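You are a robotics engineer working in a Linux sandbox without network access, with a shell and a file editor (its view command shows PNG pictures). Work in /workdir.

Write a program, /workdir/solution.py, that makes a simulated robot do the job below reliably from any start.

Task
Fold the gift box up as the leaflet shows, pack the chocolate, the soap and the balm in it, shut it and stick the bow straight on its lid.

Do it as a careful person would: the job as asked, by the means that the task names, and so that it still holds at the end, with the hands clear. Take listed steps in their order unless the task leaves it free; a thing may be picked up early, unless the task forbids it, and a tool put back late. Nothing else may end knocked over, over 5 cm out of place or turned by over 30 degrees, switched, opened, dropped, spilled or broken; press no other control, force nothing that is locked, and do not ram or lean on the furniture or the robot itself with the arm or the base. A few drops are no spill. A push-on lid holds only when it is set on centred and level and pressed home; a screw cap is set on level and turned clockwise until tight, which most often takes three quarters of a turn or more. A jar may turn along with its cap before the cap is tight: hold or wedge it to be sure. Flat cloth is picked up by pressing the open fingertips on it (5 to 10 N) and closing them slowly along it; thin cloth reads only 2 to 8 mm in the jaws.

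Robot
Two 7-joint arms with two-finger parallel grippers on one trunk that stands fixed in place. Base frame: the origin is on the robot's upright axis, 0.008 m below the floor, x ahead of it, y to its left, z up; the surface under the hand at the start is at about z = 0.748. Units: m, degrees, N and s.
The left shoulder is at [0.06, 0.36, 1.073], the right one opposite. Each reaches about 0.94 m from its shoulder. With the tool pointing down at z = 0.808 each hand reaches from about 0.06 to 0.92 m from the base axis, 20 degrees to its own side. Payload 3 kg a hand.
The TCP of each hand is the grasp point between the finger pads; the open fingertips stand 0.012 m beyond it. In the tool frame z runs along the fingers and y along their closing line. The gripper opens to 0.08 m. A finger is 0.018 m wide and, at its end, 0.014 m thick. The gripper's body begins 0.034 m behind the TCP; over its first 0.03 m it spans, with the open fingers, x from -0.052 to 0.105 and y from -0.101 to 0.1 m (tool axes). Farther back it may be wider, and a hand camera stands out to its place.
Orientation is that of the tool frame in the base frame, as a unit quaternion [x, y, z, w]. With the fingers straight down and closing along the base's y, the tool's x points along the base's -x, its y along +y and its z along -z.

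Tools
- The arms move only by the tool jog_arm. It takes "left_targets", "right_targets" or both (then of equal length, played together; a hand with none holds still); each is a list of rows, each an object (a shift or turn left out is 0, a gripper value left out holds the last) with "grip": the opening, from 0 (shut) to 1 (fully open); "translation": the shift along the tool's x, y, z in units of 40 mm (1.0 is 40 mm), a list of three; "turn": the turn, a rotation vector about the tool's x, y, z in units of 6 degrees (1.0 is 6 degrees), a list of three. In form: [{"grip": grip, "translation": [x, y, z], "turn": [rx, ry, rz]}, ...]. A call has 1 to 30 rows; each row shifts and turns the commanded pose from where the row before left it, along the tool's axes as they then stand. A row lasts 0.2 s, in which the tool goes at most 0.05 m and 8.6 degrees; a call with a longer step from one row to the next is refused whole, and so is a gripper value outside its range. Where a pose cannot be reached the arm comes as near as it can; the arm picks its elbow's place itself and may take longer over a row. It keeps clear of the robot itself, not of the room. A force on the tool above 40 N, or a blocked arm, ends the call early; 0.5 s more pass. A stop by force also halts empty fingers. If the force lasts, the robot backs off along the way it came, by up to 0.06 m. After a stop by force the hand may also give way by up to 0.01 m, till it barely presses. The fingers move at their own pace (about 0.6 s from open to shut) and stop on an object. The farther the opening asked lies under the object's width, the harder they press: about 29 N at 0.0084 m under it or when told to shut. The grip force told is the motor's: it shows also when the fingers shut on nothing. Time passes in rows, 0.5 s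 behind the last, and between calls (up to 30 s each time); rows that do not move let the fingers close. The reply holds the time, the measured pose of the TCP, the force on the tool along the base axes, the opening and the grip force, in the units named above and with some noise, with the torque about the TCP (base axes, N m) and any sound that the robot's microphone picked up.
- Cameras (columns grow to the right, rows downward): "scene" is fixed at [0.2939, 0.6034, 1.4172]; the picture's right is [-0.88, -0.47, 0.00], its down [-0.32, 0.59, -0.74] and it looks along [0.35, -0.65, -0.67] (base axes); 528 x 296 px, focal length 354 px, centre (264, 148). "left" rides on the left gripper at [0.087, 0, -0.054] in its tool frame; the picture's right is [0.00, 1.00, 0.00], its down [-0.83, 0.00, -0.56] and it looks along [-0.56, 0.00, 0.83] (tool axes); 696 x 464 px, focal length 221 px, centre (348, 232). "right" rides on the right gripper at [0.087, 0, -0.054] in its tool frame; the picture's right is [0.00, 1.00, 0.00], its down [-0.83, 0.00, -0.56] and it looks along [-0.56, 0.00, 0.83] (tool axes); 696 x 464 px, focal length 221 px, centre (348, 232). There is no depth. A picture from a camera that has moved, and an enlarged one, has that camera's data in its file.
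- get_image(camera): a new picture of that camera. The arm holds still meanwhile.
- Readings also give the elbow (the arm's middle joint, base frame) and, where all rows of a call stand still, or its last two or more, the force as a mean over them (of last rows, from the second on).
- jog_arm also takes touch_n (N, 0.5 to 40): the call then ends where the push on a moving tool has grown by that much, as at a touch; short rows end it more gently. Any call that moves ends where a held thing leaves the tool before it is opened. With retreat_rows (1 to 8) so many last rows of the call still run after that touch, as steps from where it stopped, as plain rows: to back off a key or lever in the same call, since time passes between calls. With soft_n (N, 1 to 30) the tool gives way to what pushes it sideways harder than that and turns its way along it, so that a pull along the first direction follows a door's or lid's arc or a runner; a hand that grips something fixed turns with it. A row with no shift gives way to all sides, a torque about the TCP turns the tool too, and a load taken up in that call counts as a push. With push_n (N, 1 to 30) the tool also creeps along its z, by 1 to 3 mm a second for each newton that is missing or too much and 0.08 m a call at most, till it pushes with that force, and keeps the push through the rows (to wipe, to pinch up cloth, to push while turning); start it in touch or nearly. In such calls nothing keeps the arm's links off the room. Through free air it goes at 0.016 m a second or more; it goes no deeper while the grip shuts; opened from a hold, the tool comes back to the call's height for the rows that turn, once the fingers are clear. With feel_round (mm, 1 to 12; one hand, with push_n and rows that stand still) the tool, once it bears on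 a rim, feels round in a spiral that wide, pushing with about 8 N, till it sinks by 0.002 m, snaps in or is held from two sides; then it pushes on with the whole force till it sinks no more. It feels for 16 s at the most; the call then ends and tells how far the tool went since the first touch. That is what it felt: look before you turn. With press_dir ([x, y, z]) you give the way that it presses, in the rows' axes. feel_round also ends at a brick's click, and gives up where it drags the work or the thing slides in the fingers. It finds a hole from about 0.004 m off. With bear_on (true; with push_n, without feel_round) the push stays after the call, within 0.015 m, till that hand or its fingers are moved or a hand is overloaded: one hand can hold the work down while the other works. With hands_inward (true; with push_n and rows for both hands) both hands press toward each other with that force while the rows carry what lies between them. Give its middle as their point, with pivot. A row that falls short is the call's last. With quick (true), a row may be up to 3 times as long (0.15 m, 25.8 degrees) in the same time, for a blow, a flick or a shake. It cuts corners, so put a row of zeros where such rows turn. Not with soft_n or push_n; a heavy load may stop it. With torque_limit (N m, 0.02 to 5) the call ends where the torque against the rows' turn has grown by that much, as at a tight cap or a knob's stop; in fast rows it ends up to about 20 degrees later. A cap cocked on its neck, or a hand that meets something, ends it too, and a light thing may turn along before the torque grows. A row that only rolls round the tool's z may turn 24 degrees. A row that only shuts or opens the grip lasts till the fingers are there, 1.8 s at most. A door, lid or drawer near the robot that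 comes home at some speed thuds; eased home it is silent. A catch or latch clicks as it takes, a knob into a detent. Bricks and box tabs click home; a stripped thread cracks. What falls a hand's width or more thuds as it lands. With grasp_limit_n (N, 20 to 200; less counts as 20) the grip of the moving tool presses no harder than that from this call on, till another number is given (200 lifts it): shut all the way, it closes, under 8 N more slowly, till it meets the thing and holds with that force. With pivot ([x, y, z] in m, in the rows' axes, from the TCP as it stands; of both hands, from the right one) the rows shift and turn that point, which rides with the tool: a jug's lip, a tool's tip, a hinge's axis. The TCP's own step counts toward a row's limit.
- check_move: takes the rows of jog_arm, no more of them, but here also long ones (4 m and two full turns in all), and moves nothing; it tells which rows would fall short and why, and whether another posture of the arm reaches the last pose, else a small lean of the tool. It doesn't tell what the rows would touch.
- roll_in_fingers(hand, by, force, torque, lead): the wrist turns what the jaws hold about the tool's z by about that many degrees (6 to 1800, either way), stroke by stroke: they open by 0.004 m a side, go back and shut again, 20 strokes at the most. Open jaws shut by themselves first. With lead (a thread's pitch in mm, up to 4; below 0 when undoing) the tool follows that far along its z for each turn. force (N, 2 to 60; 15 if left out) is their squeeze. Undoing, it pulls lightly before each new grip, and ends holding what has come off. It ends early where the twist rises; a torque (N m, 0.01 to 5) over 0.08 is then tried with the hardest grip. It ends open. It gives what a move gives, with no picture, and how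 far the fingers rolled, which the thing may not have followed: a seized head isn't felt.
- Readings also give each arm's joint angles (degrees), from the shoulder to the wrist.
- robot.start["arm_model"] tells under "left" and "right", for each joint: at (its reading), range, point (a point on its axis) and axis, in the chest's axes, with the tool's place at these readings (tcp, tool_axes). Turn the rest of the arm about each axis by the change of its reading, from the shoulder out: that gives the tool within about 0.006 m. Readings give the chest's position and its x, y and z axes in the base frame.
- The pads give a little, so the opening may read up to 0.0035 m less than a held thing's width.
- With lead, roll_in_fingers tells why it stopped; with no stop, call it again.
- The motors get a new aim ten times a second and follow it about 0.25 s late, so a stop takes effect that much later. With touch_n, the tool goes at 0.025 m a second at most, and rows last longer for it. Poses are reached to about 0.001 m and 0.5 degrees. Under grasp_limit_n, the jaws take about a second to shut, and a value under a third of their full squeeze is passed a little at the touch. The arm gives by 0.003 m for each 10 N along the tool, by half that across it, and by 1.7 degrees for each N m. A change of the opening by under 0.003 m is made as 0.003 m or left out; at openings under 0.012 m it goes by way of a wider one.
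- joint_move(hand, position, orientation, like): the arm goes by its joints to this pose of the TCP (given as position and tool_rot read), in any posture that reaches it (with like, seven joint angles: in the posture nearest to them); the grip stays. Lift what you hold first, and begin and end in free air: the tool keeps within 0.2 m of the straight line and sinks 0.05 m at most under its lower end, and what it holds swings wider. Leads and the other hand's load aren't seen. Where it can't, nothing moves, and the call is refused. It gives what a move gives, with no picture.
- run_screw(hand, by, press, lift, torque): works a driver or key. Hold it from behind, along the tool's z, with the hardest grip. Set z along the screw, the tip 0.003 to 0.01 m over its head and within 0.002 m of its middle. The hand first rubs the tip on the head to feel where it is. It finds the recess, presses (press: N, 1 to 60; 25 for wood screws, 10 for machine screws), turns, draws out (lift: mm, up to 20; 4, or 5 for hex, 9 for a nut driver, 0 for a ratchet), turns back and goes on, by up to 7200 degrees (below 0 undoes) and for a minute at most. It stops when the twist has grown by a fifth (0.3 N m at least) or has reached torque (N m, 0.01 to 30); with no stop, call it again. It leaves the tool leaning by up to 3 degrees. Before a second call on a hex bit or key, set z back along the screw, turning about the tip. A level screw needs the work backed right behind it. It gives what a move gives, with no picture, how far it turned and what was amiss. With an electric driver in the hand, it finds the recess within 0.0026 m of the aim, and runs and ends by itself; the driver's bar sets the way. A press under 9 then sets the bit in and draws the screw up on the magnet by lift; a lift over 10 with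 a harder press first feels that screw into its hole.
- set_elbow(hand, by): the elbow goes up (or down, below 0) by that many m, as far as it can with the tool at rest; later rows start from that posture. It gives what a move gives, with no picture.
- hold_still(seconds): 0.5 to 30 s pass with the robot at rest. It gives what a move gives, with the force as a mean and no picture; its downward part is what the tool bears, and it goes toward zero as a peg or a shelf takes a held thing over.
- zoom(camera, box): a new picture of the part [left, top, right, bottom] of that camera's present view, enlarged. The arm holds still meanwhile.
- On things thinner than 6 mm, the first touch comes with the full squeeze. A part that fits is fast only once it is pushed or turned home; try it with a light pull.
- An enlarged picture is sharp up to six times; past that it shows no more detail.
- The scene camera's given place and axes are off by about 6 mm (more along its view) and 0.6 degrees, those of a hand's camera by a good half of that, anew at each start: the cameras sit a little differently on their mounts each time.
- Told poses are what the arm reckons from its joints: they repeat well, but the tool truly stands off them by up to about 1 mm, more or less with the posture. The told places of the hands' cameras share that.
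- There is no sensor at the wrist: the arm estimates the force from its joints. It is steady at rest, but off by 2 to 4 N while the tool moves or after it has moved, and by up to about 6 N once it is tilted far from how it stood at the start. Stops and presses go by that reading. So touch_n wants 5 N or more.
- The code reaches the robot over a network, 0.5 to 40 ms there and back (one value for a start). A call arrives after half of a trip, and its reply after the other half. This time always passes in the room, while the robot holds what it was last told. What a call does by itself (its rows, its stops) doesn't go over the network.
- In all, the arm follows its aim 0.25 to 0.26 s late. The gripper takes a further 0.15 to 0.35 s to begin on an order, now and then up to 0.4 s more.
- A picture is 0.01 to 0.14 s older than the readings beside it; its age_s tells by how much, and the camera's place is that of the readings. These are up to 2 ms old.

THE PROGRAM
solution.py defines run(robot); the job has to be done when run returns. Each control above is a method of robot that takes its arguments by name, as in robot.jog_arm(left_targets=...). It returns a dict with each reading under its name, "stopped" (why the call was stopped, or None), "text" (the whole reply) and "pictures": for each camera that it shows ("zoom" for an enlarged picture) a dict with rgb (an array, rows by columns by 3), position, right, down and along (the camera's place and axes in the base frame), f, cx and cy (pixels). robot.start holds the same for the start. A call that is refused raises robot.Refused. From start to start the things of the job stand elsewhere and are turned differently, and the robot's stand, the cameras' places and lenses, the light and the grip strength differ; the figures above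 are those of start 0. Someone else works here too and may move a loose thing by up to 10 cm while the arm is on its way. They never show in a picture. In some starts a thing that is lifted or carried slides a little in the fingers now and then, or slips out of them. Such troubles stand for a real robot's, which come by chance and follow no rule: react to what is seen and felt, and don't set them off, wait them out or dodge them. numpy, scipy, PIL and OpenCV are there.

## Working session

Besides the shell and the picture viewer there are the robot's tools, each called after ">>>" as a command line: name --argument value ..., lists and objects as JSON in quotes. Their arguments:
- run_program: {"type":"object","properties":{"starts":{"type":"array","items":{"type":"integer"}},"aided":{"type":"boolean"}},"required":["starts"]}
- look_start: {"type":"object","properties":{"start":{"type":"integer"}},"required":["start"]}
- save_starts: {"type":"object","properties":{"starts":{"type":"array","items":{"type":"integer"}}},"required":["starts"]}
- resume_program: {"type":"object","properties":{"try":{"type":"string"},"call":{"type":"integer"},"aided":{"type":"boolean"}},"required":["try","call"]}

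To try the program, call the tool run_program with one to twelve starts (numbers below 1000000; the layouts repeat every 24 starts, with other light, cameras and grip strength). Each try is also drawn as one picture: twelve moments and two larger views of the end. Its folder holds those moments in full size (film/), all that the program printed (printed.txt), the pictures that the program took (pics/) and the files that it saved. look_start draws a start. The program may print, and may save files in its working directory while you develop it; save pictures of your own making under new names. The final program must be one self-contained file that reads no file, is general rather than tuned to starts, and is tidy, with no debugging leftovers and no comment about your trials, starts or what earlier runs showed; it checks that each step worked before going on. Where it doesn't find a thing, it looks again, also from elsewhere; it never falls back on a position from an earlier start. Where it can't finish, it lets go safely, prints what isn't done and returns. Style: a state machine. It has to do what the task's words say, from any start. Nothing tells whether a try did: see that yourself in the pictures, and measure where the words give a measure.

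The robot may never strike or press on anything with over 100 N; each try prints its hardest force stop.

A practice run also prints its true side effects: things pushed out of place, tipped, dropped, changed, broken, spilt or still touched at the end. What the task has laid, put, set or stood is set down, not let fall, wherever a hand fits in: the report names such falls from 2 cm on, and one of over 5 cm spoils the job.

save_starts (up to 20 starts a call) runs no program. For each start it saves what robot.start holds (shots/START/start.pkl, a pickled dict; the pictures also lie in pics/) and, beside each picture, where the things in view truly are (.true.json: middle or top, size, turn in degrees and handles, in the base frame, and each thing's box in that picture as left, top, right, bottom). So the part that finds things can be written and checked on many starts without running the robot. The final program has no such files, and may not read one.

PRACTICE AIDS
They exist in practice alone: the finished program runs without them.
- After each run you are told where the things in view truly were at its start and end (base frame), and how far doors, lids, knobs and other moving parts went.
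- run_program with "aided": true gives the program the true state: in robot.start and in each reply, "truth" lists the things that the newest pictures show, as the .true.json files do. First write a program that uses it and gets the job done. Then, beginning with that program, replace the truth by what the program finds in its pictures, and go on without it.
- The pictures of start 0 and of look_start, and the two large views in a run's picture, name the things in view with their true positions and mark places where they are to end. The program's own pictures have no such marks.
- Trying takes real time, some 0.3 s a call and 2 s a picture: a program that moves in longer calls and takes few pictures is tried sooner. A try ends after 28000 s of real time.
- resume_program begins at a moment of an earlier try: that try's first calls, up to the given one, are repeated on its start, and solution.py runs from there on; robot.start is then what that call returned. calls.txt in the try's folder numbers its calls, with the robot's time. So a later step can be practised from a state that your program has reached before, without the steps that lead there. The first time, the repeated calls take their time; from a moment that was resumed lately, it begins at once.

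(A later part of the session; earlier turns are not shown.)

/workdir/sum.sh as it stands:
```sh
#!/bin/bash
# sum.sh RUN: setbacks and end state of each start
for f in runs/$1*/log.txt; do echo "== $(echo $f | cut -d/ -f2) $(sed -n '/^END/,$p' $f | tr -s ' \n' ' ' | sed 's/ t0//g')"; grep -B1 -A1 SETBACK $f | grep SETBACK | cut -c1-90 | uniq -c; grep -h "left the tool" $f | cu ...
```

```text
truly, at the start (base frame, m): gift box middle [0.625, 0.227, 0.744], turned -83.0 degrees; chocolate middle [0.678, -0.197, 0.759], turned -83.0 degrees; gift box inside top [0.629, 0.228, 0.745], turned -83.0 degrees; soap middle [0.653, -0.113, 0.76], turned -83.0 degrees; balm middle [0.747, -0.102, 0.759], turned -83.0 degrees; bow middle [0.83, -0.165, 0.762], turned -83.0 degrees; gift box left front ear middle [0.528, 0.324, 0.744], turned to -0.0 degrees (shut 90.0, open 0.0); gift box front wall middle [0.54, 0.216, 0.744], turned to 0.0 degrees (shut 90.0, open 0.0); gift board middle [0.742, -0.146, 0.747], turned -83.0 degrees; gift box left outer wall middle [0.611, 0.342, 0.744], turned to -0.0 degrees (shut 90.0, open 0.0); gift box left wall top middle [0.607, 0.374, 0.744], turned to 0.0 degrees (shut 90.0, open 0.0); gift box right front ear middle [0.555, 0.109, 0.744], turned to -0.0 degrees (shut 90.0, open 0.0); gift box left inner wall middle [0.603, 0.406, 0.744], turned to 0.0 degrees (shut 90.0, open 0.0); gift box right outer wall middle [0.64, 0.112, 0.744], turned to -0.0 degrees (shut 90.0, open 0.0); gift box left back ear middle [0.695, 0.345, 0.744], turned to 0.0 degrees (shut 90.0, open 0.0); gift box back wall middle [0.711, 0.238, 0.744], turned to -0.0 degrees (shut 90.0, open 0.0)
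truly, at the end (base frame, m): bow middle [0.551, 0.126, 0.814], turned -89.0 degrees; gift box left wall top middle [0.544, 0.229, 0.804], turned to 89.6 degrees (shut 90.0, open 0.0); gift box right wall top middle [0.55, 0.061, 0.804], turned to 91.2 degrees (shut 90.0, open 0.0); gift box left outer wall middle [0.544, 0.231, 0.774], turned to 89.6 degrees (shut 90.0, open 0.0); gift box right outer wall middle [0.55, 0.059, 0.774], turned to 89.6 degrees (shut 90.0, open 0.0); gift box left lid wing middle [0.544, 0.223, 0.779], turned to 88.1 degrees (shut 90.0, open 0.0); gift box left inner wall middle [0.544, 0.226, 0.774], turned to 90.5 degrees (shut 90.0, open 0.0); gift box right lid wing middle [0.55, 0.067, 0.779], turned to 88.4 degrees (shut 90.0, open 0.0); gift box right inner wall middle [0.55, 0.064, 0.774], turned to 88.7 degrees (shut 90.0, open 0.0); gift board middle [0.742, -0.145, 0.747], turned -83.0 degrees; gift box lid middle [0.547, 0.145, 0.802], turned to 91.5 degrees (shut 90.0, open 0.0); gift box front wall middle [0.491, 0.143, 0.773], turned to 89.4 degrees (shut 90.0, open 0.0); gift box tuck flap middle [0.493, 0.143, 0.773], turned to 88.0 degrees (shut 90.0, open 0.0); gift box back wall middle [0.603, 0.147, 0.774], turned to 90.7 degrees (shut 90.0, open 0.0)
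truly, parts that move: gift box left front ear turns from 90 (shut) to 0 (open) degrees: -0 at the start, -0 to 137.8 on the way, 89.5 at the end; gift box front wall turns from 90 (shut) to 0 (open) degrees: 0 at the start, -4.3 to 90 on the way, 89.4 at the end; gift box left outer wall turns from 90 (shut) to 0 (open) degrees: -0 at the start, -1.1 to 90.4 on the way, 89.6 at the end; gift box left wall top turns from 90 (shut) to 0 (open) degrees: 0 at the start, 0 to 104 on the way, 89.6 at the end; gift box right front ear turns from 90 (shut) to 0 (open) degrees: -0 at the start, -0 to 137.7 on the way, 89.5 at the end; gift box left inner wall turns from 90 (shut) to 0 (open) degrees: 0 at the start, 0 to 104.7 on the way, 90.5 at the end; gift box right outer wall turns from 90 (shut) to 0 (open) degrees: -0 at the start, -1.3 to 90.4 on the way, 89.6 at the end; gift box left back ear turns from 90 (shut) to 0 (open) degrees: 0 at the start, -1.2 to 149.7 on the way, 89.5 at the end

start 95: the program ran to its end; ended at 550 s after 320 calls; force stops 1, the hardest at 40 N; side effects: none; picture: runs/070_start95/film.png
truly, at the start (base frame, m): gift box middle [0.594, 0.216, 0.75], turned -89.0 degrees; chocolate middle [0.755, -0.048, 0.765], turned 95.0 degrees; gift box inside top [0.598, 0.216, 0.751], turned -89.0 degrees; soap middle [0.778, -0.132, 0.766], turned 95.0 degrees; balm middle [0.683, -0.141, 0.765], turned 95.0 degrees; bow middle [0.602, -0.075, 0.768], turned 95.0 degrees; gift board middle [0.689, -0.097, 0.753], turned 95.0 degrees; gift box front wall middle [0.509, 0.215, 0.75], turned to 0.0 degrees (shut 90.0, open 0.0); gift box right front ear middle [0.511, 0.107, 0.75], turned to -0.0 degrees (shut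 90.0, open 0.0); gift box left front ear middle [0.509, 0.323, 0.75], turned to -0.0 degrees (shut 90.0, open 0.0); gift box right outer wall middle [0.596, 0.1, 0.75], turned to -0.0 degrees (shut 90.0, open 0.0); gift box left outer wall middle [0.593, 0.332, 0.75], turned to -0.0 degrees (shut 90.0, open 0.0); gift box back wall middle [0.68, 0.217, 0.75], turned to -0.0 degrees (shut 90.0, open 0.0); gift box right wall top middle [0.596, 0.068, 0.75], turned to 0.0 degrees (shut 90.0, open 0.0); gift box left wall top middle [0.592, 0.364, 0.75], turned to 0.0 degrees (shut 90.0, open 0.0); gift box right back ear middle [0.68, 0.109, 0.75], turned to 0.0 degrees (shut 90.0, open 0.0)
truly, at the end (base frame, m): bow middle [0.55, 0.185, 0.82], turned -89.0 degrees; gift box right wall top middle [0.553, 0.119, 0.81], turned to 87.8 degrees (shut 90.0, open 0.0); gift box left wall top middle [0.548, 0.287, 0.81], turned to 89.9 degrees (shut 90.0, open 0.0); gift board middle [0.689, -0.097, 0.753], turned 95.0 degrees; gift box right outer wall middle [0.553, 0.117, 0.78], turned to 89.6 degrees (shut 90.0, open 0.0); gift box left outer wall middle [0.548, 0.289, 0.78], turned to 89.6 degrees (shut 90.0, open 0.0); gift box right lid wing middle [0.553, 0.125, 0.785], turned to 88.4 degrees (shut 90.0, open 0.0); gift box left lid wing middle [0.548, 0.281, 0.785], turned to 88.2 degrees (shut 90.0, open 0.0); gift box right inner wall middle [0.553, 0.122, 0.781], turned to 92.1 degrees (shut 90.0, open 0.0); gift box left inner wall middle [0.548, 0.284, 0.78], turned to 90.3 degrees (shut 90.0, open 0.0); gift box lid middle [0.551, 0.203, 0.808], turned to 91.5 degrees (shut 90.0, open 0.0); gift box front wall middle [0.494, 0.201, 0.779], turned to 89.4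 degrees (shut 90.0, open 0.0); gift box tuck flap middle [0.496, 0.201, 0.779], turned to 88.1 degrees (shut 90.0, open 0.0); gift box back wall middle [0.606, 0.205, 0.78], turned to 90.7 degrees (shut 90.0, open 0.0)
truly, parts that move: gift box front wall turns from 90 (shut) to 0 (open) degrees: 0 at the start, -3.7 to 90.2 on the way, 89.4 at the end; gift box right front ear turns from 90 (shut) to 0 (open) degrees: -0 at the start, -0 to 137.9 on the way, 89.5 at the end; gift box left front ear turns from 90 (shut) to 0 (open) degrees: -0 at the start, -0 to 137.6 on the way, 89.5 at the end; gift box right outer wall turns from 90 (shut) to 0 (open) degrees: -0 at the start, -1.1 to 90.4 on the way, 89.6 at the end; gift box left outer wall turns from 90 (shut) to 0 (open) degrees: -0 at the start, -0.9 to 90.4 on the way, 89.6 at the end; gift box back wall turns from 90 (shut) to 0 (open) degrees: -0 at the start, -1.2 to 139.9 on the way, 90.7 at the end; gift box right wall top turns from 90 (shut) to 0 (open) degrees: 0 at the start, -0.1 to 97.2 on the way, 87.8 at the end; gift box left wall top turns from 90 (shut) to 0 (open) degrees: 0 at the start, -0.1 to 103.8 on the way, 89.9 at the end

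start 96: the program ran to its end; ended at 545 s after 315 calls; force stops 3, the hardest at 40 N; side effects: none; picture: runs/070_start96/film.png
truly, at the start (base frame, m): gift box middle [0.557, 0.116, 0.744], turned -117.0 degrees; chocolate middle [0.628, -0.334, 0.759], turned -2.0 degrees; gift box inside top [0.56, 0.114, 0.745], turned -117.0 degrees; soap middle [0.541, -0.346, 0.76], turned -2.0 degrees; balm middle [0.544, -0.251, 0.759], turned -2.0 degrees; bow middle [0.619, -0.179, 0.762], turned -2.0 degrees; gift box right front ear middle [0.433, 0.058, 0.744], turned to -0.0 degrees (shut 90.0, open 0.0); gift box right outer wall middle [0.504, 0.013, 0.744], turned to -0.0 degrees (shut 90.0, open 0.0); gift box front wall middle [0.481, 0.155, 0.744], turned to 0.0 degrees (shut 90.0, open 0.0); gift box right wall top middle [0.49, -0.016, 0.744], turned to 0.0 degrees (shut 90.0, open 0.0); gift box right inner wall middle [0.475, -0.044, 0.744], turned to 0.0 degrees (shut 90.0, open 0.0); gift box right back ear middle [0.583, -0.018, 0.744], turned to 0.0 degrees (shut 90.0, open 0.0); gift box back wall middle [0.634, 0.077, 0.744], turned to -0.0 degrees (shut 90.0, open 0.0); gift box left front ear middle [0.531, 0.251, 0.744], turned to -0.0 degrees (shut 90.0, open 0.0); gift box left outer wall middle [0.609, 0.22, 0.744], turned to -0.0 degrees (shut 90.0, open 0.0); gift box right lid wing middle [0.665, -0.051, 0.744], turned to 0.0 degrees (shut 90.0, open 0.0)
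truly, at the end (base frame, m): bow middle [0.555, 0.032, 0.814], turned -89.0 degrees; gift board middle [0.587, -0.263, 0.747], turned -2.0 degrees; gift box left wall top middle [0.554, 0.135, 0.804], turned to 89.3 degrees (shut 90.0, open 0.0); gift box right wall top middle [0.555, -0.032, 0.804], turned to 89.2 degrees (shut 90.0, open 0.0); gift box left outer wall middle [0.554, 0.137, 0.774], turned to 89.6 degrees (shut 90.0, open 0.0); gift box left lid wing middle [0.554, 0.13, 0.779], turned to 88.3 degrees (shut 90.0, open 0.0); gift box right outer wall middle [0.555, -0.035, 0.774], turned to 89.6 degrees (shut 90.0, open 0.0); gift box left inner wall middle [0.554, 0.133, 0.774], turned to 90.7 degrees (shut 90.0, open 0.0); gift box right lid wing middle [0.555, -0.027, 0.779], turned to 88.4 degrees (shut 90.0, open 0.0); gift box right inner wall middle [0.555, -0.03, 0.774], turned to 90.7 degrees (shut 90.0, open 0.0); gift box lid middle [0.555, 0.051, 0.802], turned to 91.3 degrees (shut 90.0, open 0.0); gift box front wall middle [0.499, 0.051, 0.773], turned to 89.4 degrees (shut 90.0, open 0.0); gift box tuck flap middle [0.501, 0.051, 0.773], turned to 88.3 degrees (shut 90.0, open 0.0); gift box back wall middle [0.61, 0.052, 0.774], turned to 90.9 degrees (shut 90.0, open 0.0)
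truly, parts that move: gift box right front ear turns from 90 (shut) to 0 (open) degrees: -0 at the start, -0 to 137.8 on the way, 89.5 at the end; gift box right outer wall turns from 90 (shut) to 0 (open) degrees: -0 at the start, -4.6 to 90.4 on the way, 89.6 at the end; gift box front wall turns from 90 (shut) to 0 (open) degrees: 0 at the start, -4.1 to 90.4 on the way, 89.4 at the end; gift box right wall top turns from 90 (shut) to 0 (open) degrees: 0 at the start, -0.4 to 102.1 on the way, 89.2 at the end; gift box right inner wall turns from 90 (shut) to 0 (open) degrees: 0 at the start, -0.1 to 105.4 on the way, 90.7 at the end; gift box right back ear turns from 90 (shut) to 0 (open) degrees: 0 at the start, -6.4 to 150.8 on the way, 89.5 at the end; gift box back wall turns from 90 (shut) to 0 (open) degrees: -0 at the start, -1.1 to 143.4 on the way, 90.9 at the end; gift box left front ear turns from 90 (shut) to 0 (open) degrees: -0 at the start, -0 to 137.3 on the way, 89.5 at the end

start 97: the program ran to its end; ended at 580 s after 347 calls; force stops 1, the hardest at 40 N; side effects: none; picture: runs/070_start97/film.png
truly, at the start (base frame, m): gift box middle [0.582, 0.228, 0.746], turned -92.0 degrees; chocolate middle [0.728, -0.093, 0.761], turned 100.0 degrees; gift box inside top [0.586, 0.228, 0.747], turned -92.0 degrees; soap middle [0.758, -0.175, 0.762], turned 100.0 degrees; balm middle [0.664, -0.191, 0.762], turned 100.0 degrees; bow middle [0.578, -0.132, 0.764], turned 100.0 degrees; gift box front wall middle [0.497, 0.231, 0.746], turned to 0.0 degrees (shut 90.0, open 0.0); gift box right outer wall middle [0.579, 0.112, 0.746], turned to -0.0 degrees (shut 90.0, open 0.0); gift box right front ear middle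 [0.495, 0.123, 0.746], turned to -0.0 degrees (shut 90.0, open 0.0); gift box back wall middle [0.669, 0.226, 0.746], turned to -0.0 degrees (shut 90.0, open 0.0); gift box left front ear middle [0.501, 0.339, 0.746], turned to -0.0 degrees (shut 90.0, open 0.0); gift box left outer wall middle [0.586, 0.344, 0.746], turned to -0.0 degrees (shut 90.0, open 0.0); gift box right wall top middle [0.578, 0.08, 0.746], turned to 0.0 degrees (shut 90.0, open 0.0); gift box right back ear middle [0.664, 0.118, 0.746], turned to 0.0 degrees (shut 90.0, open 0.0); gift board middle [0.667, -0.147, 0.749], turned 100.0 degrees; gift box left wall top middle [0.587, 0.376, 0.746], turned to 0.0 degrees (shut 90.0, open 0.0)
truly, at the end (base frame, m): bow middle [0.561, 0.133, 0.816], turned -88.0 degrees; gift board middle [0.667, -0.147, 0.749], turned 100.0 degrees; gift box left wall top middle [0.554, 0.233, 0.806], turned to 90.1 degrees (shut 90.0, open 0.0); gift box right wall top middle [0.565, 0.066, 0.806], turned to 90.3 degrees (shut 90.0, open 0.0); gift box left outer wall middle [0.554, 0.235, 0.776], turned to 89.6 degrees (shut 90.0, open 0.0); gift box right outer wall middle [0.565, 0.064, 0.776], turned to 89.6 degrees (shut 90.0, open 0.0); gift box left lid wing middle [0.554, 0.228, 0.781], turned to 88.2 degrees (shut 90.0, open 0.0); gift box left inner wall middle [0.555, 0.231, 0.777], turned to 90.1 degrees (shut 90.0, open 0.0); gift box right lid wing middle [0.564, 0.072, 0.781], turned to 88.4 degrees (shut 90.0, open 0.0); gift box right inner wall middle [0.565, 0.069, 0.777], turned to 89.6 degrees (shut 90.0, open 0.0); gift box lid middle [0.56, 0.15, 0.804], turned to 91.2 degrees (shut 90.0, open 0.0); gift box front wall middle [0.503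, 0.146, 0.776], turned to 89.5 degrees (shut 90.0, open 0.0); gift box back wall middle [0.615, 0.153, 0.776], turned to 91.0 degrees (shut 90.0, open 0.0)
truly, parts that move: gift box front wall turns from 90 (shut) to 0 (open) degrees: 0 at the start, -4.1 to 90.3 on the way, 89.5 at the end; gift box right outer wall turns from 90 (shut) to 0 (open) degrees: -0 at the start, -1.4 to 90.4 on the way, 89.6 at the end; gift box right front ear turns from 90 (shut) to 0 (open) degrees: -0 at the start, -0 to 138 on the way, 89.5 at the end; gift box back wall turns from 90 (shut) to 0 (open) degrees: -0 at the start, -0.7 to 141.4 on the way, 91 at the end; gift box left front ear turns from 90 (shut) to 0 (open) degrees: -0 at the start, -0 to 137.3 on the way, 89.5 at the end; gift box left outer wall turns from 90 (shut) to 0 (open) degrees: -0 at the start, -1.1 to 90.4 on the way, 89.6 at the end; gift box right wall top turns from 90 (shut) to 0 (open) degrees: 0 at the start, -0.1 to 99.6 on the way, 90.3 at the end; gift box right back ear turns from 90 (shut) to 0 (open) degrees: 0 at the start, -4.6 to 147.9 on the way, 89.5 at the end
pick_gift: the chocolate is not in the hand

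start 98: the program ran to its end; ended at 544 s after 317 calls; force stops 0; side effects: none; picture: runs/070_start98/film.png
truly, at the start (base frame, m): gift box middle [0.564, 0.258, 0.733], turned -102.0 degrees; chocolate middle [0.559, -0.088, 0.748], turned -95.0 degrees; gift box inside top [0.568, 0.257, 0.734], turned -102.0 degrees; soap middle [0.551, -0.001, 0.749], turned -95.0 degrees; balm middle [0.646, -0.009, 0.749], turned -95.0 degrees; bow middle [0.715, -0.088, 0.751], turned -95.0 degrees; gift box front wall middle [0.48, 0.276, 0.733], turned to 0.0 degrees (shut 90.0, open 0.0); gift box left front ear middle [0.504, 0.382, 0.733], turned to -0.0 degrees (shut 90.0, open 0.0); gift box right front ear middle [0.459, 0.17, 0.733], turned to -0.0 degrees (shut 90.0, open 0.0); gift box left outer wall middle [0.588, 0.372, 0.733], turned to -0.0 degrees (shut 90.0, open 0.0); gift box left wall top middle [0.595, 0.403, 0.733], turned to 0.0 degrees (shut 90.0, open 0.0); gift board middle [0.633, -0.051, 0.736], turned -95.0 degrees; gift box right outer wall middle [0.54, 0.145, 0.733], turned to -0.0 degrees (shut 90.0, open 0.0); gift box left inner wall middle [0.602, 0.434, 0.733], turned to 0.0 degrees (shut 90.0, open 0.0); gift box right wall top middle [0.533, 0.113, 0.733], turned to 0.0 degrees (shut 90.0, open 0.0); gift box back wall middle [0.648, 0.24, 0.733], turned to -0.0 degrees (shut 90.0, open 0.0)
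truly, at the end (base frame, m): bow middle [0.564, 0.193, 0.804], turned -78.0 degrees; gift board middle [0.633, -0.05, 0.736], turned -94.0 degrees; gift box right wall top middle [0.572, 0.129, 0.793], turned to 89.6 degrees (shut 90.0, open 0.0); gift box left wall top middle [0.542, 0.293, 0.793], turned to 91.1 degrees (shut 90.0, open 0.0); gift box right outer wall middle [0.572, 0.126, 0.763], turned to 89.6 degrees (shut 90.0, open 0.0); gift box left outer wall middle [0.542, 0.296, 0.763], turned to 89.6 degrees (shut 90.0, open 0.0); gift box right lid wing middle [0.571, 0.134, 0.769], turned to 88.4 degrees (shut 90.0, open 0.0); gift box right inner wall middle [0.572, 0.131, 0.764], turned to 90.4 degrees (shut 90.0, open 0.0); gift box left lid wing middle [0.543, 0.288, 0.769], turned to 88.2 degrees (shut 90.0, open 0.0); gift box left inner wall middle [0.543, 0.291, 0.764], turned to 89.0 degrees (shut 90.0, open 0.0); gift box lid middle [0.558, 0.211, 0.791], turned to 91.4 degrees (shut 90.0, open 0.0); gift box front wall middle [0.502, 0.201, 0.763], turned to 89.4 degrees (shut 90.0, open 0.0); gift box tuck flap middle [0.504, 0.201, 0.762], turned to 88.2 degrees (shut 90.0, open 0.0); gift box back wall middle [0.612, 0.221, 0.763], turned to 90.8 degrees (shut 90.0, open 0.0)
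truly, parts that move: gift box front wall turns from 90 (shut) to 0 (open) degrees: 0 at the start, -4.2 to 90.3 on the way, 89.4 at the end; gift box left front ear turns from 90 (shut) to 0 (open) degrees: -0 at the start, -0 to 137.1 on the way, 89.5 at the end; gift box right front ear turns from 90 (shut) to 0 (open) degrees: -0 at the start, -0 to 138 on the way, 89.5 at the end; gift box left outer wall turns from 90 (shut) to 0 (open) degrees: -0 at the start, -1.4 to 90.4 on the way, 89.6 at the end; gift box left wall top turns from 90 (shut) to 0 (open) degrees: 0 at the start, -0.1 to 103.8 on the way, 91.1 at the end; gift box right outer wall turns from 90 (shut) to 0 (open) degrees: -0 at the start, -1.5 to 90.5 on the way, 89.6 at the end; gift box left inner wall turns from 90 (shut) to 0 (open) degrees: 0 at the start, 0 to 103 on the way, 89 at the end; gift box right wall top turns from 90 (shut) to 0 (open) degrees: 0 at the start, 0 to 101.2 on the way, 89.6 at the end

start 99: the program ran to its end; ended at 533 s after 318 calls; force stops 1, the hardest at 40 N; side effects: none; picture: runs/070_start99/film.png
truly, at the start (base frame, m): gift box middle [0.592, 0.191, 0.738], turned -92.0 degrees; chocolate middle [0.597, -0.226, 0.753], turned -82.0 degrees; gift box inside top [0.596, 0.191, 0.739], turned -92.0 degrees; soap middle [0.57, -0.143, 0.754], turned -82.0 degrees; balm middle [0.664, -0.13, 0.754], turned -82.0 degrees; bow middle [0.748, -0.192, 0.757], turned -82.0 degrees; gift box front wall middle [0.506, 0.194, 0.738], turned to 0.0 degrees (shut 90.0, open 0.0); gift box left front ear middle [0.511, 0.302, 0.738], turned to -0.0 degrees (shut 90.0, open 0.0); gift box left outer wall middle [0.596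, 0.307, 0.738], turned to -0.0 degrees (shut 90.0, open 0.0); gift box left wall top middle [0.597, 0.339, 0.738], turned to 0.0 degrees (shut 90.0, open 0.0); gift box right front ear middle [0.503, 0.086, 0.738], turned to -0.0 degrees (shut 90.0, open 0.0); gift box back wall middle [0.678, 0.188, 0.738], turned to -0.0 degrees (shut 90.0, open 0.0); gift box left inner wall middle [0.598, 0.371, 0.738], turned to 0.0 degrees (shut 90.0, open 0.0); gift box right outer wall middle [0.588, 0.075, 0.738], turned to -0.0 degrees (shut 90.0, open 0.0); gift box left back ear middle [0.68, 0.296, 0.738], turned to 0.0 degrees (shut 90.0, open 0.0); gift box right wall top middle [0.586, 0.043, 0.738], turned to 0.0 degrees (shut 90.0, open 0.0)
truly, at the end (base frame, m): bow middle [0.557, 0.088, 0.808], turned -88.0 degrees; gift board middle [0.66, -0.173, 0.741], turned -82.0 degrees; gift box right wall top middle [0.561, 0.023, 0.798], turned to 89.5 degrees (shut 90.0, open 0.0); gift box left wall top middle [0.557, 0.19, 0.798], turned to 90.7 degrees (shut 90.0, open 0.0); gift box left outer wall middle [0.557, 0.193, 0.768], turned to 89.6 degrees (shut 90.0, open 0.0); gift box right outer wall middle [0.561, 0.021, 0.768], turned to 89.6 degrees (shut 90.0, open 0.0); gift box left lid wing middle [0.557, 0.185, 0.774], turned to 88.1 degrees (shut 90.0, open 0.0); gift box right lid wing middle [0.561, 0.029, 0.774], turned to 88.3 degrees (shut 90.0, open 0.0); gift box left inner wall middle [0.557, 0.188, 0.769], turned to 89.4 degrees (shut 90.0, open 0.0); gift box right inner wall middle [0.561, 0.025, 0.769], turned to 90.4 degrees (shut 90.0, open 0.0); gift box lid middle [0.559, 0.107, 0.796], turned to 91.5 degrees (shut 90.0, open 0.0); gift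 box front wall middle [0.503, 0.105, 0.768], turned to 89.4 degrees (shut 90.0, open 0.0); gift box tuck flap middle [0.505, 0.105, 0.767], turned to 88.0 degrees (shut 90.0, open 0.0); gift box back wall middle [0.615, 0.108, 0.768], turned to 90.7 degrees (shut 90.0, open 0.0)
truly, parts that move: gift box front wall turns from 90 (shut) to 0 (open) degrees: 0 at the start, -4.2 to 90.3 on the way, 89.4 at the end; gift box left front ear turns from 90 (shut) to 0 (open) degrees: -0 at the start, -0 to 137.1 on the way, 89.5 at the end; gift box left outer wall turns from 90 (shut) to 0 (open) degrees: -0 at the start, -0.9 to 90.4 on the way, 89.6 at the end; gift box left wall top turns from 90 (shut) to 0 (open) degrees: 0 at the start, 0 to 103.2 on the way, 90.7 at the end; gift box right front ear turns from 90 (shut) to 0 (open) degrees: -0 at the start, -0 to 137.6 on the way, 89.5 at the end; gift box back wall turns from 90 (shut) to 0 (open) degrees: -0 at the start, -0.7 to 140.9 on the way, 90.7 at the end; gift box left inner wall turns from 90 (shut) to 0 (open) degrees: 0 at the start, 0 to 102.1 on the way, 89.4 at the end; gift box right outer wall turns from 90 (shut) to 0 (open) degrees: -0 at the start, -1.1 to 90.4 on the way, 89.6 at the end
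```

```bash
cd /workdir && ls && ls runs | tail -5 && ./sum.sh 070
```

```text
__pycache__
build.py
dry.py
dry2.py
ed.py
exp.py
geo.py
job.py
kin.py
last.sh
lib.py
lk.py
mk.sh
mkres.py
mont.py
opt.py
opt1.py
pics
runs
sb.sh
shots
show.sh
solution.py
src
st.py
st2.py
start0
sum.sh
t1.py
t1_045.py
t1_051.py
t_side.py
tmp
tr.py
ut.py
vis.py
070_start95
070_start96
070_start97
070_start98
070_start99
== 070_start85 END 548.6 chocolate -32,6,9 y-1 soap 21,-21,10 y1 balm 25,30,9 y-7 bow 20,0,70 y-0 t2 
== 070_start87 END 552.4 chocolate -32,5,9 y1 soap 23,-22,10 y-0 balm 28,25,9 y-5 bow 19,-1,70 y-0 t2 
== 070_start90 END 546.2 chocolate -36,1,9 y-178 soap 25,-22,10 y-178 balm 26,28,10 y168 bow 20,-1,71 y-0 t2 
== 070_start91 END 611.1 chocolate -31,8,9 y0 soap 25,-17,10 y0 balm 28,32,9 y19 bow 19,0,70 y-2 t2 
      1 SETBACK the chocolate is not in the hand
      1 SETBACK the fingers met something beside the soap
   ! 333.1 stopped in row 2 (right hand): the held
== 070_start92 END 579.2 chocolate -30,8,9 y-1 soap 22,-18,10 y-1 balm 27,33,9 y7 bow 16,0,70 y0 t2 
== 070_start93 END 530.4 chocolate -29,4,8 y-0 soap 25,-19,9 y2 balm 29,30,9 y-51 bow 20,-1,70 y1 t2 
== 070_start94 END 542.5 chocolate -32,8,10 y-0 soap 24,-14,11 y1 balm 26,33,10 y9 bow 19,4,71 y-1 t2 
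== 070_start95 END 549.7 chocolate -21,11,9 y-178 soap 32,-17,10 y-178 balm 29,31,9 y-171 bow 19,-1,70 y-1 t2 
== 070_start96 END 544.8 chocolate -31,4,9 y2 soap 22,-19,10 y1 balm 25,31,9 y90 bow 18,1,70 y1 t2 
   ! 263.4 stopped in row 1 (left hand): the held 
== 070_start97 END 580.0 chocolate -32,8,9 y180 soap 23,-17,10 y-178 balm 26,32,10 y-171 bow 16,1,70 y-1 t2 
      1 SETBACK the chocolate is not in the hand
== 070_start98 END 544.3 chocolate -28,5,9 y-0 soap 24,-18,10 y-0 balm 28,33,10 y8 bow 20,5,71 y2 t2 
== 070_start99 END 532.9 chocolate -32,6,8 y-0 soap 24,-17,9 y9 balm 26,31,9 y-31 bow 19,-3,69 y1 t2 
```

```bash
cd /workdir && cat build.py && wc -l src/*.py && cat sum.sh
```

```text
"""build.py aided|dev|final [extra.py ...]"""
import sys,py_compile
mode=sys.argv[1]; rd=lambda n:open('/workdir/src/'+n).read()
src=rd('a_base.py')+rd('b_eyes.py')+rd('c_moves.py')+rd('d_job.py')
if mode=='final': src=''.join(l for l in src.splitlines(True) if not l.rstrip().endswith('#DEV'))
else: src+=rd('dev.py')+''.join(open(f).read() for f in sys.argv[2:])
open('/workdir/solution.py','w').write(src); py_compile.compile('/workdir/solution.py',doraise=True)
  209 src/a_base.py
  440 src/b_eyes.py
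  150 src/c_moves.py
  804 src/d_job.py
   78 src/dev.py
 1681 total
#!/bin/bash
# sum.sh RUN: setbacks and end state of each start
for f in runs/$1*/log.txt; do echo "== $(echo $f | cut -d/ -f2) $(sed -n '/^END/,$p' $f | tr -s ' \n' ' ' | sed 's/ t0//g')"; grep -B1 -A1 SETBACK $f | grep SETBACK | cut -c1-90 | uniq -c; grep -h "left the tool" $f | cut -c1-50; done
```

```bash
cd /workdir && cp solution.py tmp/solution_dev_070.py && python3 build.py final && wc -l solution.py && sed -n 1,420p solution.py
```

```text
1501 solution.py
"""Folds a gift box from its flat blank, packs three gifts, shuts it and sticks a bow on it.

Lengths are in millimetres and angles in degrees. The box's frame sits in the middle of its
floor: u to the right, v to the back (toward the lid) and z up. Hand poses are written for the
right hand in that frame; the left hand takes them in the mirrored frame.
"""
from collections import Counter, defaultdict, namedtuple

import cv2
import numpy as np
from scipy import ndimage
from scipy.spatial.transform import Rotation

RIGHT, LEFT = 1, -1
HAND = {RIGHT: "right", LEFT: "left"}
X, Y, Z = np.eye(3)


class Setback(Exception):
    """A step did not come out as it should."""


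# ---------------------------------------------------------------------------------- geometry

def vec(*values):
    return np.array(values, float)


def unit(v):
    return v / np.linalg.norm(v, axis=-1, keepdims=True)


def rot(axis, angle):
    return cv2.Rodrigues(unit(axis) * np.radians(angle))[0]


def wrap(angle, period=360):
    return (angle + period / 2) % period - period / 2


def slope(angle):
    """The direction that rises by this angle from v, over the top toward the front."""
    return rot(X, angle) @ Y


def axes(z, x):
    """Tool axes with the fingers along z and the camera on the side of x."""
    z = unit(z)
    x = unit(x - z * (x @ z))
    return np.column_stack([x, np.cross(z, x), z])


class Pose(namedtuple("Pose", "p R width", defaults=[0])):
    """Place of the TCP, tool axes and jaw opening."""

    def opened(self, width):
        return self._replace(width=width)

    def shifted(self, u=0, v=0, z=0):
        return self._replace(p=self.p + (u, v, z))

    def backed(self, distance):
        return self._replace(p=self.p - self.R[:, 2] * distance)

    def tipped(self, angle, v):
        """Turned about the line along u that lies on the table at v."""
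        turn = rot(X, angle)
        return Pose(turn @ (self.p - Y * v) + Y * v, turn @ self.R, self.width)


def touching(point, R, spot, width=0):
    """The pose that brings a spot of the hand (tool axes) to a point."""
    return Pose(vec(*point) - R @ spot, R, width)


class Frame(namedtuple("Frame", "origin yaw side", defaults=[RIGHT])):
    """An upright frame in the robot's base frame; u is mirrored for the left hand."""

    def of(self, side):
        return self._replace(side=side)

    def point(self, p):
        return self.origin + (np.asarray(p) * (self.side, 1, 1)) @ rot(Z, self.yaw).T

    def local(self, p):
        return (p - self.origin) @ rot(Z, self.yaw) * (self.side, 1, 1)

    def moved(self, u=0, v=0, z=0, yaw=0):
        return Frame(self.point((u, v, z)), self.yaw + yaw, self.side)

    def toward(self, other, share):
        return Frame(self.origin + (other.origin - self.origin) * share,
                     self.yaw + wrap(other.yaw - self.yaw) * share, self.side)

    def pose(self, pose):
        R = np.diag([self.side, 1, 1]) @ pose.R @ np.diag([1, self.side, 1])
        return Pose(self.point(pose.p), rot(Z, self.yaw) @ R, pose.width)

    def path(self, *poses):
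        """The way of this frame's hand through the poses, as Arms.move takes it."""
        return {self.side: [self.pose(pose) for pose in poses]}


# -------------------------------------------------------------------------------------- arms

class Arms:
    """Moves the hands through poses in the base frame and keeps the newest readings."""

    def __init__(self, robot):
        self.robot = robot
        self.reading = robot.start
        self.clicks = 0
        self.aim = {side: self.pose(side) for side in HAND}

    def note(self, reading):
        self.reading = reading
        for line in reading["text"].splitlines():
            if line.startswith("heard"):
                self.clicks += line.count("click")

    def pose(self, side):
        R = Rotation.from_quat(self.reading[HAND[side] + "_tool_rot"]).as_matrix()
        return Pose(vec(*self.reading[HAND[side] + "_position"]) * 1000, R, self.width(side))

    def width(self, side):
        return self.reading[HAND[side] + "_width"] * 1000

    def force(self, side):
        return vec(*self.reading[HAND[side] + "_force"])

    def elbow(self, side):
        return vec(*self.reading[HAND[side] + "_elbow"]) * 1000

    def shoulder(self, side):
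        joint = self.robot.start["arm_model"][HAND[side]]["point"][1]
        return (vec(*self.robot.start["chest position"]) + joint) * 1000

    def wait(self, seconds):
        self.note(self.robot.hold_still(seconds=seconds))

    def swing(self, side, pose, posture):
        """Goes to the pose by the joints, into the posture nearest to the given one."""
        self.note(self.robot.joint_move(
            hand=HAND[side], position=(pose.p / 1000).tolist(),
            orientation=Rotation.from_matrix(pose.R).as_quat().tolist(), like=list(posture)))
        self.aim[side] = pose.opened(self.aim[side].width)
        if self.reading["stopped"]:
            self.resume()
            raise Setback(self.reading["stopped"])

    def resume(self):
        """After a stop the rows go on from where the hands are."""
        self.aim = {side: self.pose(side).opened(self.aim[side].width) for side in HAND}

    def move(self, paths, step=45, turn=8.4, jolts=0, **options):
        """Takes the hands through their poses in step. True if a touch ended the move.

        It goes on after as many stops by force as there are jolts to be expected.
        """
        rows = self.divide(paths, step, turn)
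        while rows:
            now, rows = rows[:30], rows[30:]
            targets = {HAND[side] + "_targets": [self.row(side, row[side]) for row in now]
                       for side in paths}
            self.note(self.robot.jog_arm(**targets, **options))
            reason = self.reading["stopped"]
            if not reason and "out of reach" in self.reading["text"]:
                reason = "a pose is out of reach"
            if not reason:
                continue
            self.resume()
            jolts -= "passed its limit" in reason
            if "left the tool" in reason or ("passed its limit" in reason and jolts >= 0):
                rest = now[int(reason.split()[3]) - 1:] + rows
                rows = self.divide({side: [row[side] for row in rest] for side in paths},
                                   step, turn)
            elif "as much as was asked" in reason:
                return True
            else:
                raise Setback(reason.split(" (the readings")[0].split(";")[0])
        return False

    def divide(self, paths, step, turn):
        """Cuts the paths into rows no longer than step and turn."""
        rows, here = [], self.aim
        for goals in zip(*paths.values()):
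            goals = dict(zip(paths, goals))
            shift = {side: goal.p - here[side].p for side, goal in goals.items()}
            twist = {side: Rotation.from_matrix(here[side].R.T @ goal.R).as_rotvec()
                     for side, goal in goals.items()}
            count = 1 + int(0.9999 * max(
                max(np.linalg.norm(shift[side]) / step,
                    np.degrees(np.linalg.norm(twist[side])) / turn) for side in goals))
            for share in np.arange(1, count + 1) / count:
                rows.append({side: Pose(here[side].p + shift[side] * share,
                                        here[side].R @ cv2.Rodrigues(twist[side] * share)[0],
                                        goal.width) for side, goal in goals.items()})
            here = goals
        return rows

    def row(self, side, pose):
        last, self.aim[side] = self.aim[side], pose
        twist = Rotation.from_matrix(last.R.T @ pose.R).as_rotvec()
        return {"translation": (last.R.T @ (pose.p - last.p) / 40).tolist(),
                "turn": (np.degrees(twist) / 6).tolist(),
                "grip": float(np.clip(pose.width / 80, 0, 1))}


# ------------------------------------------------------------------------------------ shapes

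CARD = 1.5
BOARD = vec(170, 280, 8)
HINGE = vec(0, 56, 60)


def outline(*corners, mirrored=False):
    """Points along a polygon, counterclockwise and at most 5 mm apart."""
    if mirrored:
        corners += tuple((-x, y) for x, y in corners[::-1] if x)
    corners = vec(*corners)
    return np.vstack([np.linspace(a, b, int(np.linalg.norm(b - a) / 5) + 1, endpoint=False)
                      for a, b in zip(corners, np.roll(corners, -1, 0))])


# The panels of the blank: along their crease, and away from it.
FLOOR = outline((85.7, 0), (85.7, 112), mirrored=True)
FRONT = outline((83.5, 0), (83.5, 60), (10, 60), (7, 53), (0, 50), mirrored=True)
BACK = outline((83.5, 0), (83.5, 60), mirrored=True)
LID = outline((77.5, 0), (77.5, 110), mirrored=True)
TUCK = outline((74, 0), (74, 35), (68, 49), (54, 55), mirrored=True)
EAR = outline((2.3, 0), (58.5, 0), (56.5, 27), (42.5, 52.5), (6, 52.5), (2.3, 48.5))
WING = outline((3, 0), (106, 0), (87, 52.5), (50, 52.5), (27, 37), (12, 22))
SIDE = {"outer": outline((56, 0), (56, 60), mirrored=True),
        "top": outline((55, 0), (55, 4.7), mirrored=True),
        "inner": outline((54, 0), (51, 59.5), mirrored=True)}


def panels(folds):
    """The rim and the normal of each panel in the box's frame, for these angles of the folds."""
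    def add(rim, origin, along, away):
        found.append((origin + rim @ (along, away), np.cross(along, away)))
        return origin + away * rim[:, 1].max()

    def add_flaps(rim, name, origin, up, u):
        for side in HAND:
            away = rot(up, -side * folds[name, side] * (-1 if name == "front ear" else 1)) @ X
            add(rim, origin + X * side * u, up, away * side)

    found = []
    add(FLOOR, Y * -56, X, Y)
    add(FRONT, Y * -56, X, slope(180 - folds["front"]))
    add_flaps(EAR, "front ear", Y * -56, slope(180 - folds["front"]), 83.5)
    hinge = add(BACK, Y * 56, X, slope(folds["back"]))
    add_flaps(EAR, "back ear", Y * 56, slope(folds["back"]), 83.5)
    ridge = add(LID, hinge, X, slope(folds["lid"]))
    add_flaps(WING, "wing", hinge, slope(folds["lid"]), 77.5)
    add(TUCK, ridge, X, slope(folds["lid"] + folds["tuck"]))
    for side in HAND:
        crease, angle = X * side * 85.7, 0
        for name, rim in SIDE.items():
            angle += folds[name, side]
            crease = add(rim, crease, Y, rot(Y, -side * angle) @ X * side)
    return found


def oblong(width, length):
    return outline((width / 2, -length / 2), (width / 2, length / 2), mirrored=True)


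ROUND = np.linspace(0, 2 * np.pi, 32, endpoint=False) + 0.1
DISC = np.column_stack([np.cos(ROUND), np.sin(ROUND)]) / 2
HEART = np.column_stack([-27 * np.sin(ROUND) ** 3, sum(
    size * np.cos(k * ROUND) for k, size in enumerate((4.3, 21.9, -8.4, -3.4, -1.7)))])

# What a thing looks like from above: its rim, the colour in which it stands out and by how
# much, the heights of its contour toward the camera and away from it, the turn after which
# it looks the same, and the least score at which it counts as seen.
Look = namedtuple("Look", "rim colour contrast near far period least")
LOOKS = {
    "chocolate": Look(oblong(42, 85), "red", 0.8, 0, 16, 180, 0.48),
    "soap": Look(HEART, "lilac", 0.2, 0, 18, 360, 0.48),
    "balm": Look(DISC * 44, "white", 0.5, 17, 17, 1, 0.8),
    "bow": Look(DISC * 44, "red", 0.6, 5, 13, 1, 0.4),
    "board": Look(oblong(*BOARD[:2])[2::5], "brown", 0.4, 0, 8, 180, 0.4),
    "edge": Look(oblong(700, 0)[145::3], "grey", 0.25, 0, 0, 360, 0.35),
}
# The bow's loops lie in three rings. For each loop: its direction, reach and height.
LOOPS = vec(*[(first + 360 * k / count, reach, height) for count, first, reach, height in (
    (9, 16, 22.5, 13.5), (7, 35.5, 14.5, 20.5), (4, 50, 8.7, 21.5)) for k in range(count)])


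# -------------------------------------------------------------------------------------- eyes

def block(*layers):
    """The corners of a solid, from layers of (z, least x, most x, least y, most y)."""
    return vec(*[(x, y, z) for z, *spans in layers for x in spans[:2] for y in spans[2:]])


def hand_solids(hand):
    solids = [block((-33, -20, 20, -102, 102), (-125, -32, 32, -102, 102))]
    for sign in (-1, 1):
        for layers in (((13, -10, 10, -1, 15), (-8, -10, 10, -1, 18)),
                       ((-8, -10, 10, 0, 18), (-25, -12, 12, 0, 27), (-37, -12, 12, 0, 27))):
            solids.append((block(*layers) + Y * hand.width / 2) * (1, sign, 1))
    return [solid @ hand.R.T + hand.p for solid in solids]


def arm_solids(hand, elbow):
    camera = block((-45, -54, 110, -22, 22), (-88, -54, 110, -22, 22))
    wrist = block((-100, -50, 50, -50, 50), (-270, -75, 75, -75, 75))
    camera, wrist = (solid @ hand.R.T + hand.p for solid in (camera, wrist))
    return [camera, wrist, np.vstack([wrist[4:], elbow + 60 * np.eye(3), elbow - 60 * np.eye(3)])]


def climb(score, start, steps, rounds):
    """Pattern search for the best score, halving the steps from round to round."""
    best, top = vec(*start), score(vec(*start))
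    for scale in 0.5 ** np.arange(rounds):
        for _ in range(6):
            before = top
            for step in np.vstack([np.diag(steps), -np.diag(steps)]) * scale:
                if (value := score(best + step)) > top:
                    best, top = best + step, value
            if top == before:
                break
    return best


def grid(*ranges):
    return np.stack(np.meshgrid(*ranges), axis=-1).reshape(-1, len(ranges)).astype(float)


ANYWHERE = grid(range(-120, 121, 40), range(-160, 161, 40), range(-30, 31, 15))


class Camera:
    """What is known of a hand's camera: its colour cast and how it is off on its mount."""

    def __init__(self):
        self.tint = np.ones(3, np.float32)
        self.mount = np.zeros(6)


class View:
    """A picture, with the parts marked that the robot does not hide."""

    def __init__(self, camera, picture, solids):
        self.camera = camera
        self.position = vec(*picture["position"]) * 1000
        self.axes = vec(picture["right"], picture["down"], picture["along"])
        self.focal, self.middle = picture["f"], vec(picture["cx"], picture["cy"]) - 0.5
        self.rgb = cv2.GaussianBlur(picture["rgb"].astype(np.float32), (0, 0), 0.8) + 4
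        hulls = [cv2.convexHull(np.float32(self.project(solid))) for solid in solids
                 if np.any((solid - self.position) @ self.axes[2] > 10)]
        self.free = cv2.dilate(self.paint(hulls), np.ones((7, 7))) == 0

    def project(self, points):
        mount = self.camera.mount
        turn = cv2.Rodrigues(np.radians(mount[3:]))[0]
        seen = (points - self.position) @ (turn @ self.axes).T - mount[:3]
        return seen[..., :2] / np.maximum(seen[..., 2:], 10) * self.focal + self.middle

    def paint(self, polygons, shrink=1):
        image = np.zeros(self.rgb[::shrink, ::shrink].shape[:2], np.uint8)
        for polygon in polygons:
            cv2.fillPoly(image, [np.int32(polygon * 8 / shrink)], 1, shift=3)
        return image

    def colour(self, name):
        """How much of a colour each pixel has; nan where the robot is in the way."""
        r, g, b = cv2.split(self.rgb / self.camera.tint)
        mean = (r + g + b) / 3
        image = {"card": lambda: r + b - 2 * g,
                 "pink": lambda: (r + b - 2 * g) / mean,
                 "red": lambda: (r - g) / mean,
                 "ribbon": lambda: np.log(np.maximum(r - 0.6 * g, 0) + 6),
                 "lilac": lambda: np.maximum(b - g, 0) / mean,
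                 "white": lambda: np.log(np.minimum(g, b)) - 2 * abs(g - b) / mean,
                 "brown": lambda: np.maximum(g - b, 0) / mean,
                 "grey": lambda: 0.3 * np.log(mean) - abs(r - b) / mean}[name]()
        return np.where(self.free, image, np.nan)

    @staticmethod
    def sample(image, pixels):
        return ndimage.map_coordinates(image, (pixels[..., 1], pixels[..., 0]), order=1,
                                       cval=np.nan)

    def fall(self, image, points, outward, z):
        """How much the image falls off outward across points that are given as x + iy."""
        inner, outer = (np.dstack(np.broadcast_arrays(at.real, at.imag, z))
                        for at in (points - outward, points + outward))
        return self.sample(image, self.project(inner)) - self.sample(image, self.project(outer))

    def colours(self, points):
        """Red, green and blue where the points are seen."""
        pixels = self.project(points)
        return np.column_stack([self.sample(np.where(self.free, channel, np.nan), pixels)
                                for channel in cv2.split(self.rgb)])

    def balance(self):
        """Takes the table for grey."""
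        rgb = self.colours(grid(range(500, 850, 8), range(-450, 550, 8), [740]))
        rgb = rgb[rgb.min(axis=1) > 30]
        chroma, tint = rgb / rgb.mean(axis=1, keepdims=True), np.ones(3)
        for reach in (0.2, 0.1, 0.05, 0.05):
            tint = np.median(chroma[np.linalg.norm(chroma - tint, axis=1) < reach], axis=0)
        self.camera.tint = np.float32(tint)

    def rims(self, box, shape):
        """Where the rims of the panels' faces lie in the picture."""
        eye = box.local(self.position)
        faces = [rim + normal * np.sign(normal @ (eye - rim[0])) * CARD / 2
                 for rim, normal in shape]
        pixels = self.project(box.point(np.vstack(faces)))
        return np.split(pixels, np.cumsum([len(face) for face in faces[:-1]]))

    def contour(self, rims, reach):
        """For the rim points on the box's contour: index, normal, and distance to the card's end."""
        normals = []
        for rim in rims:
```

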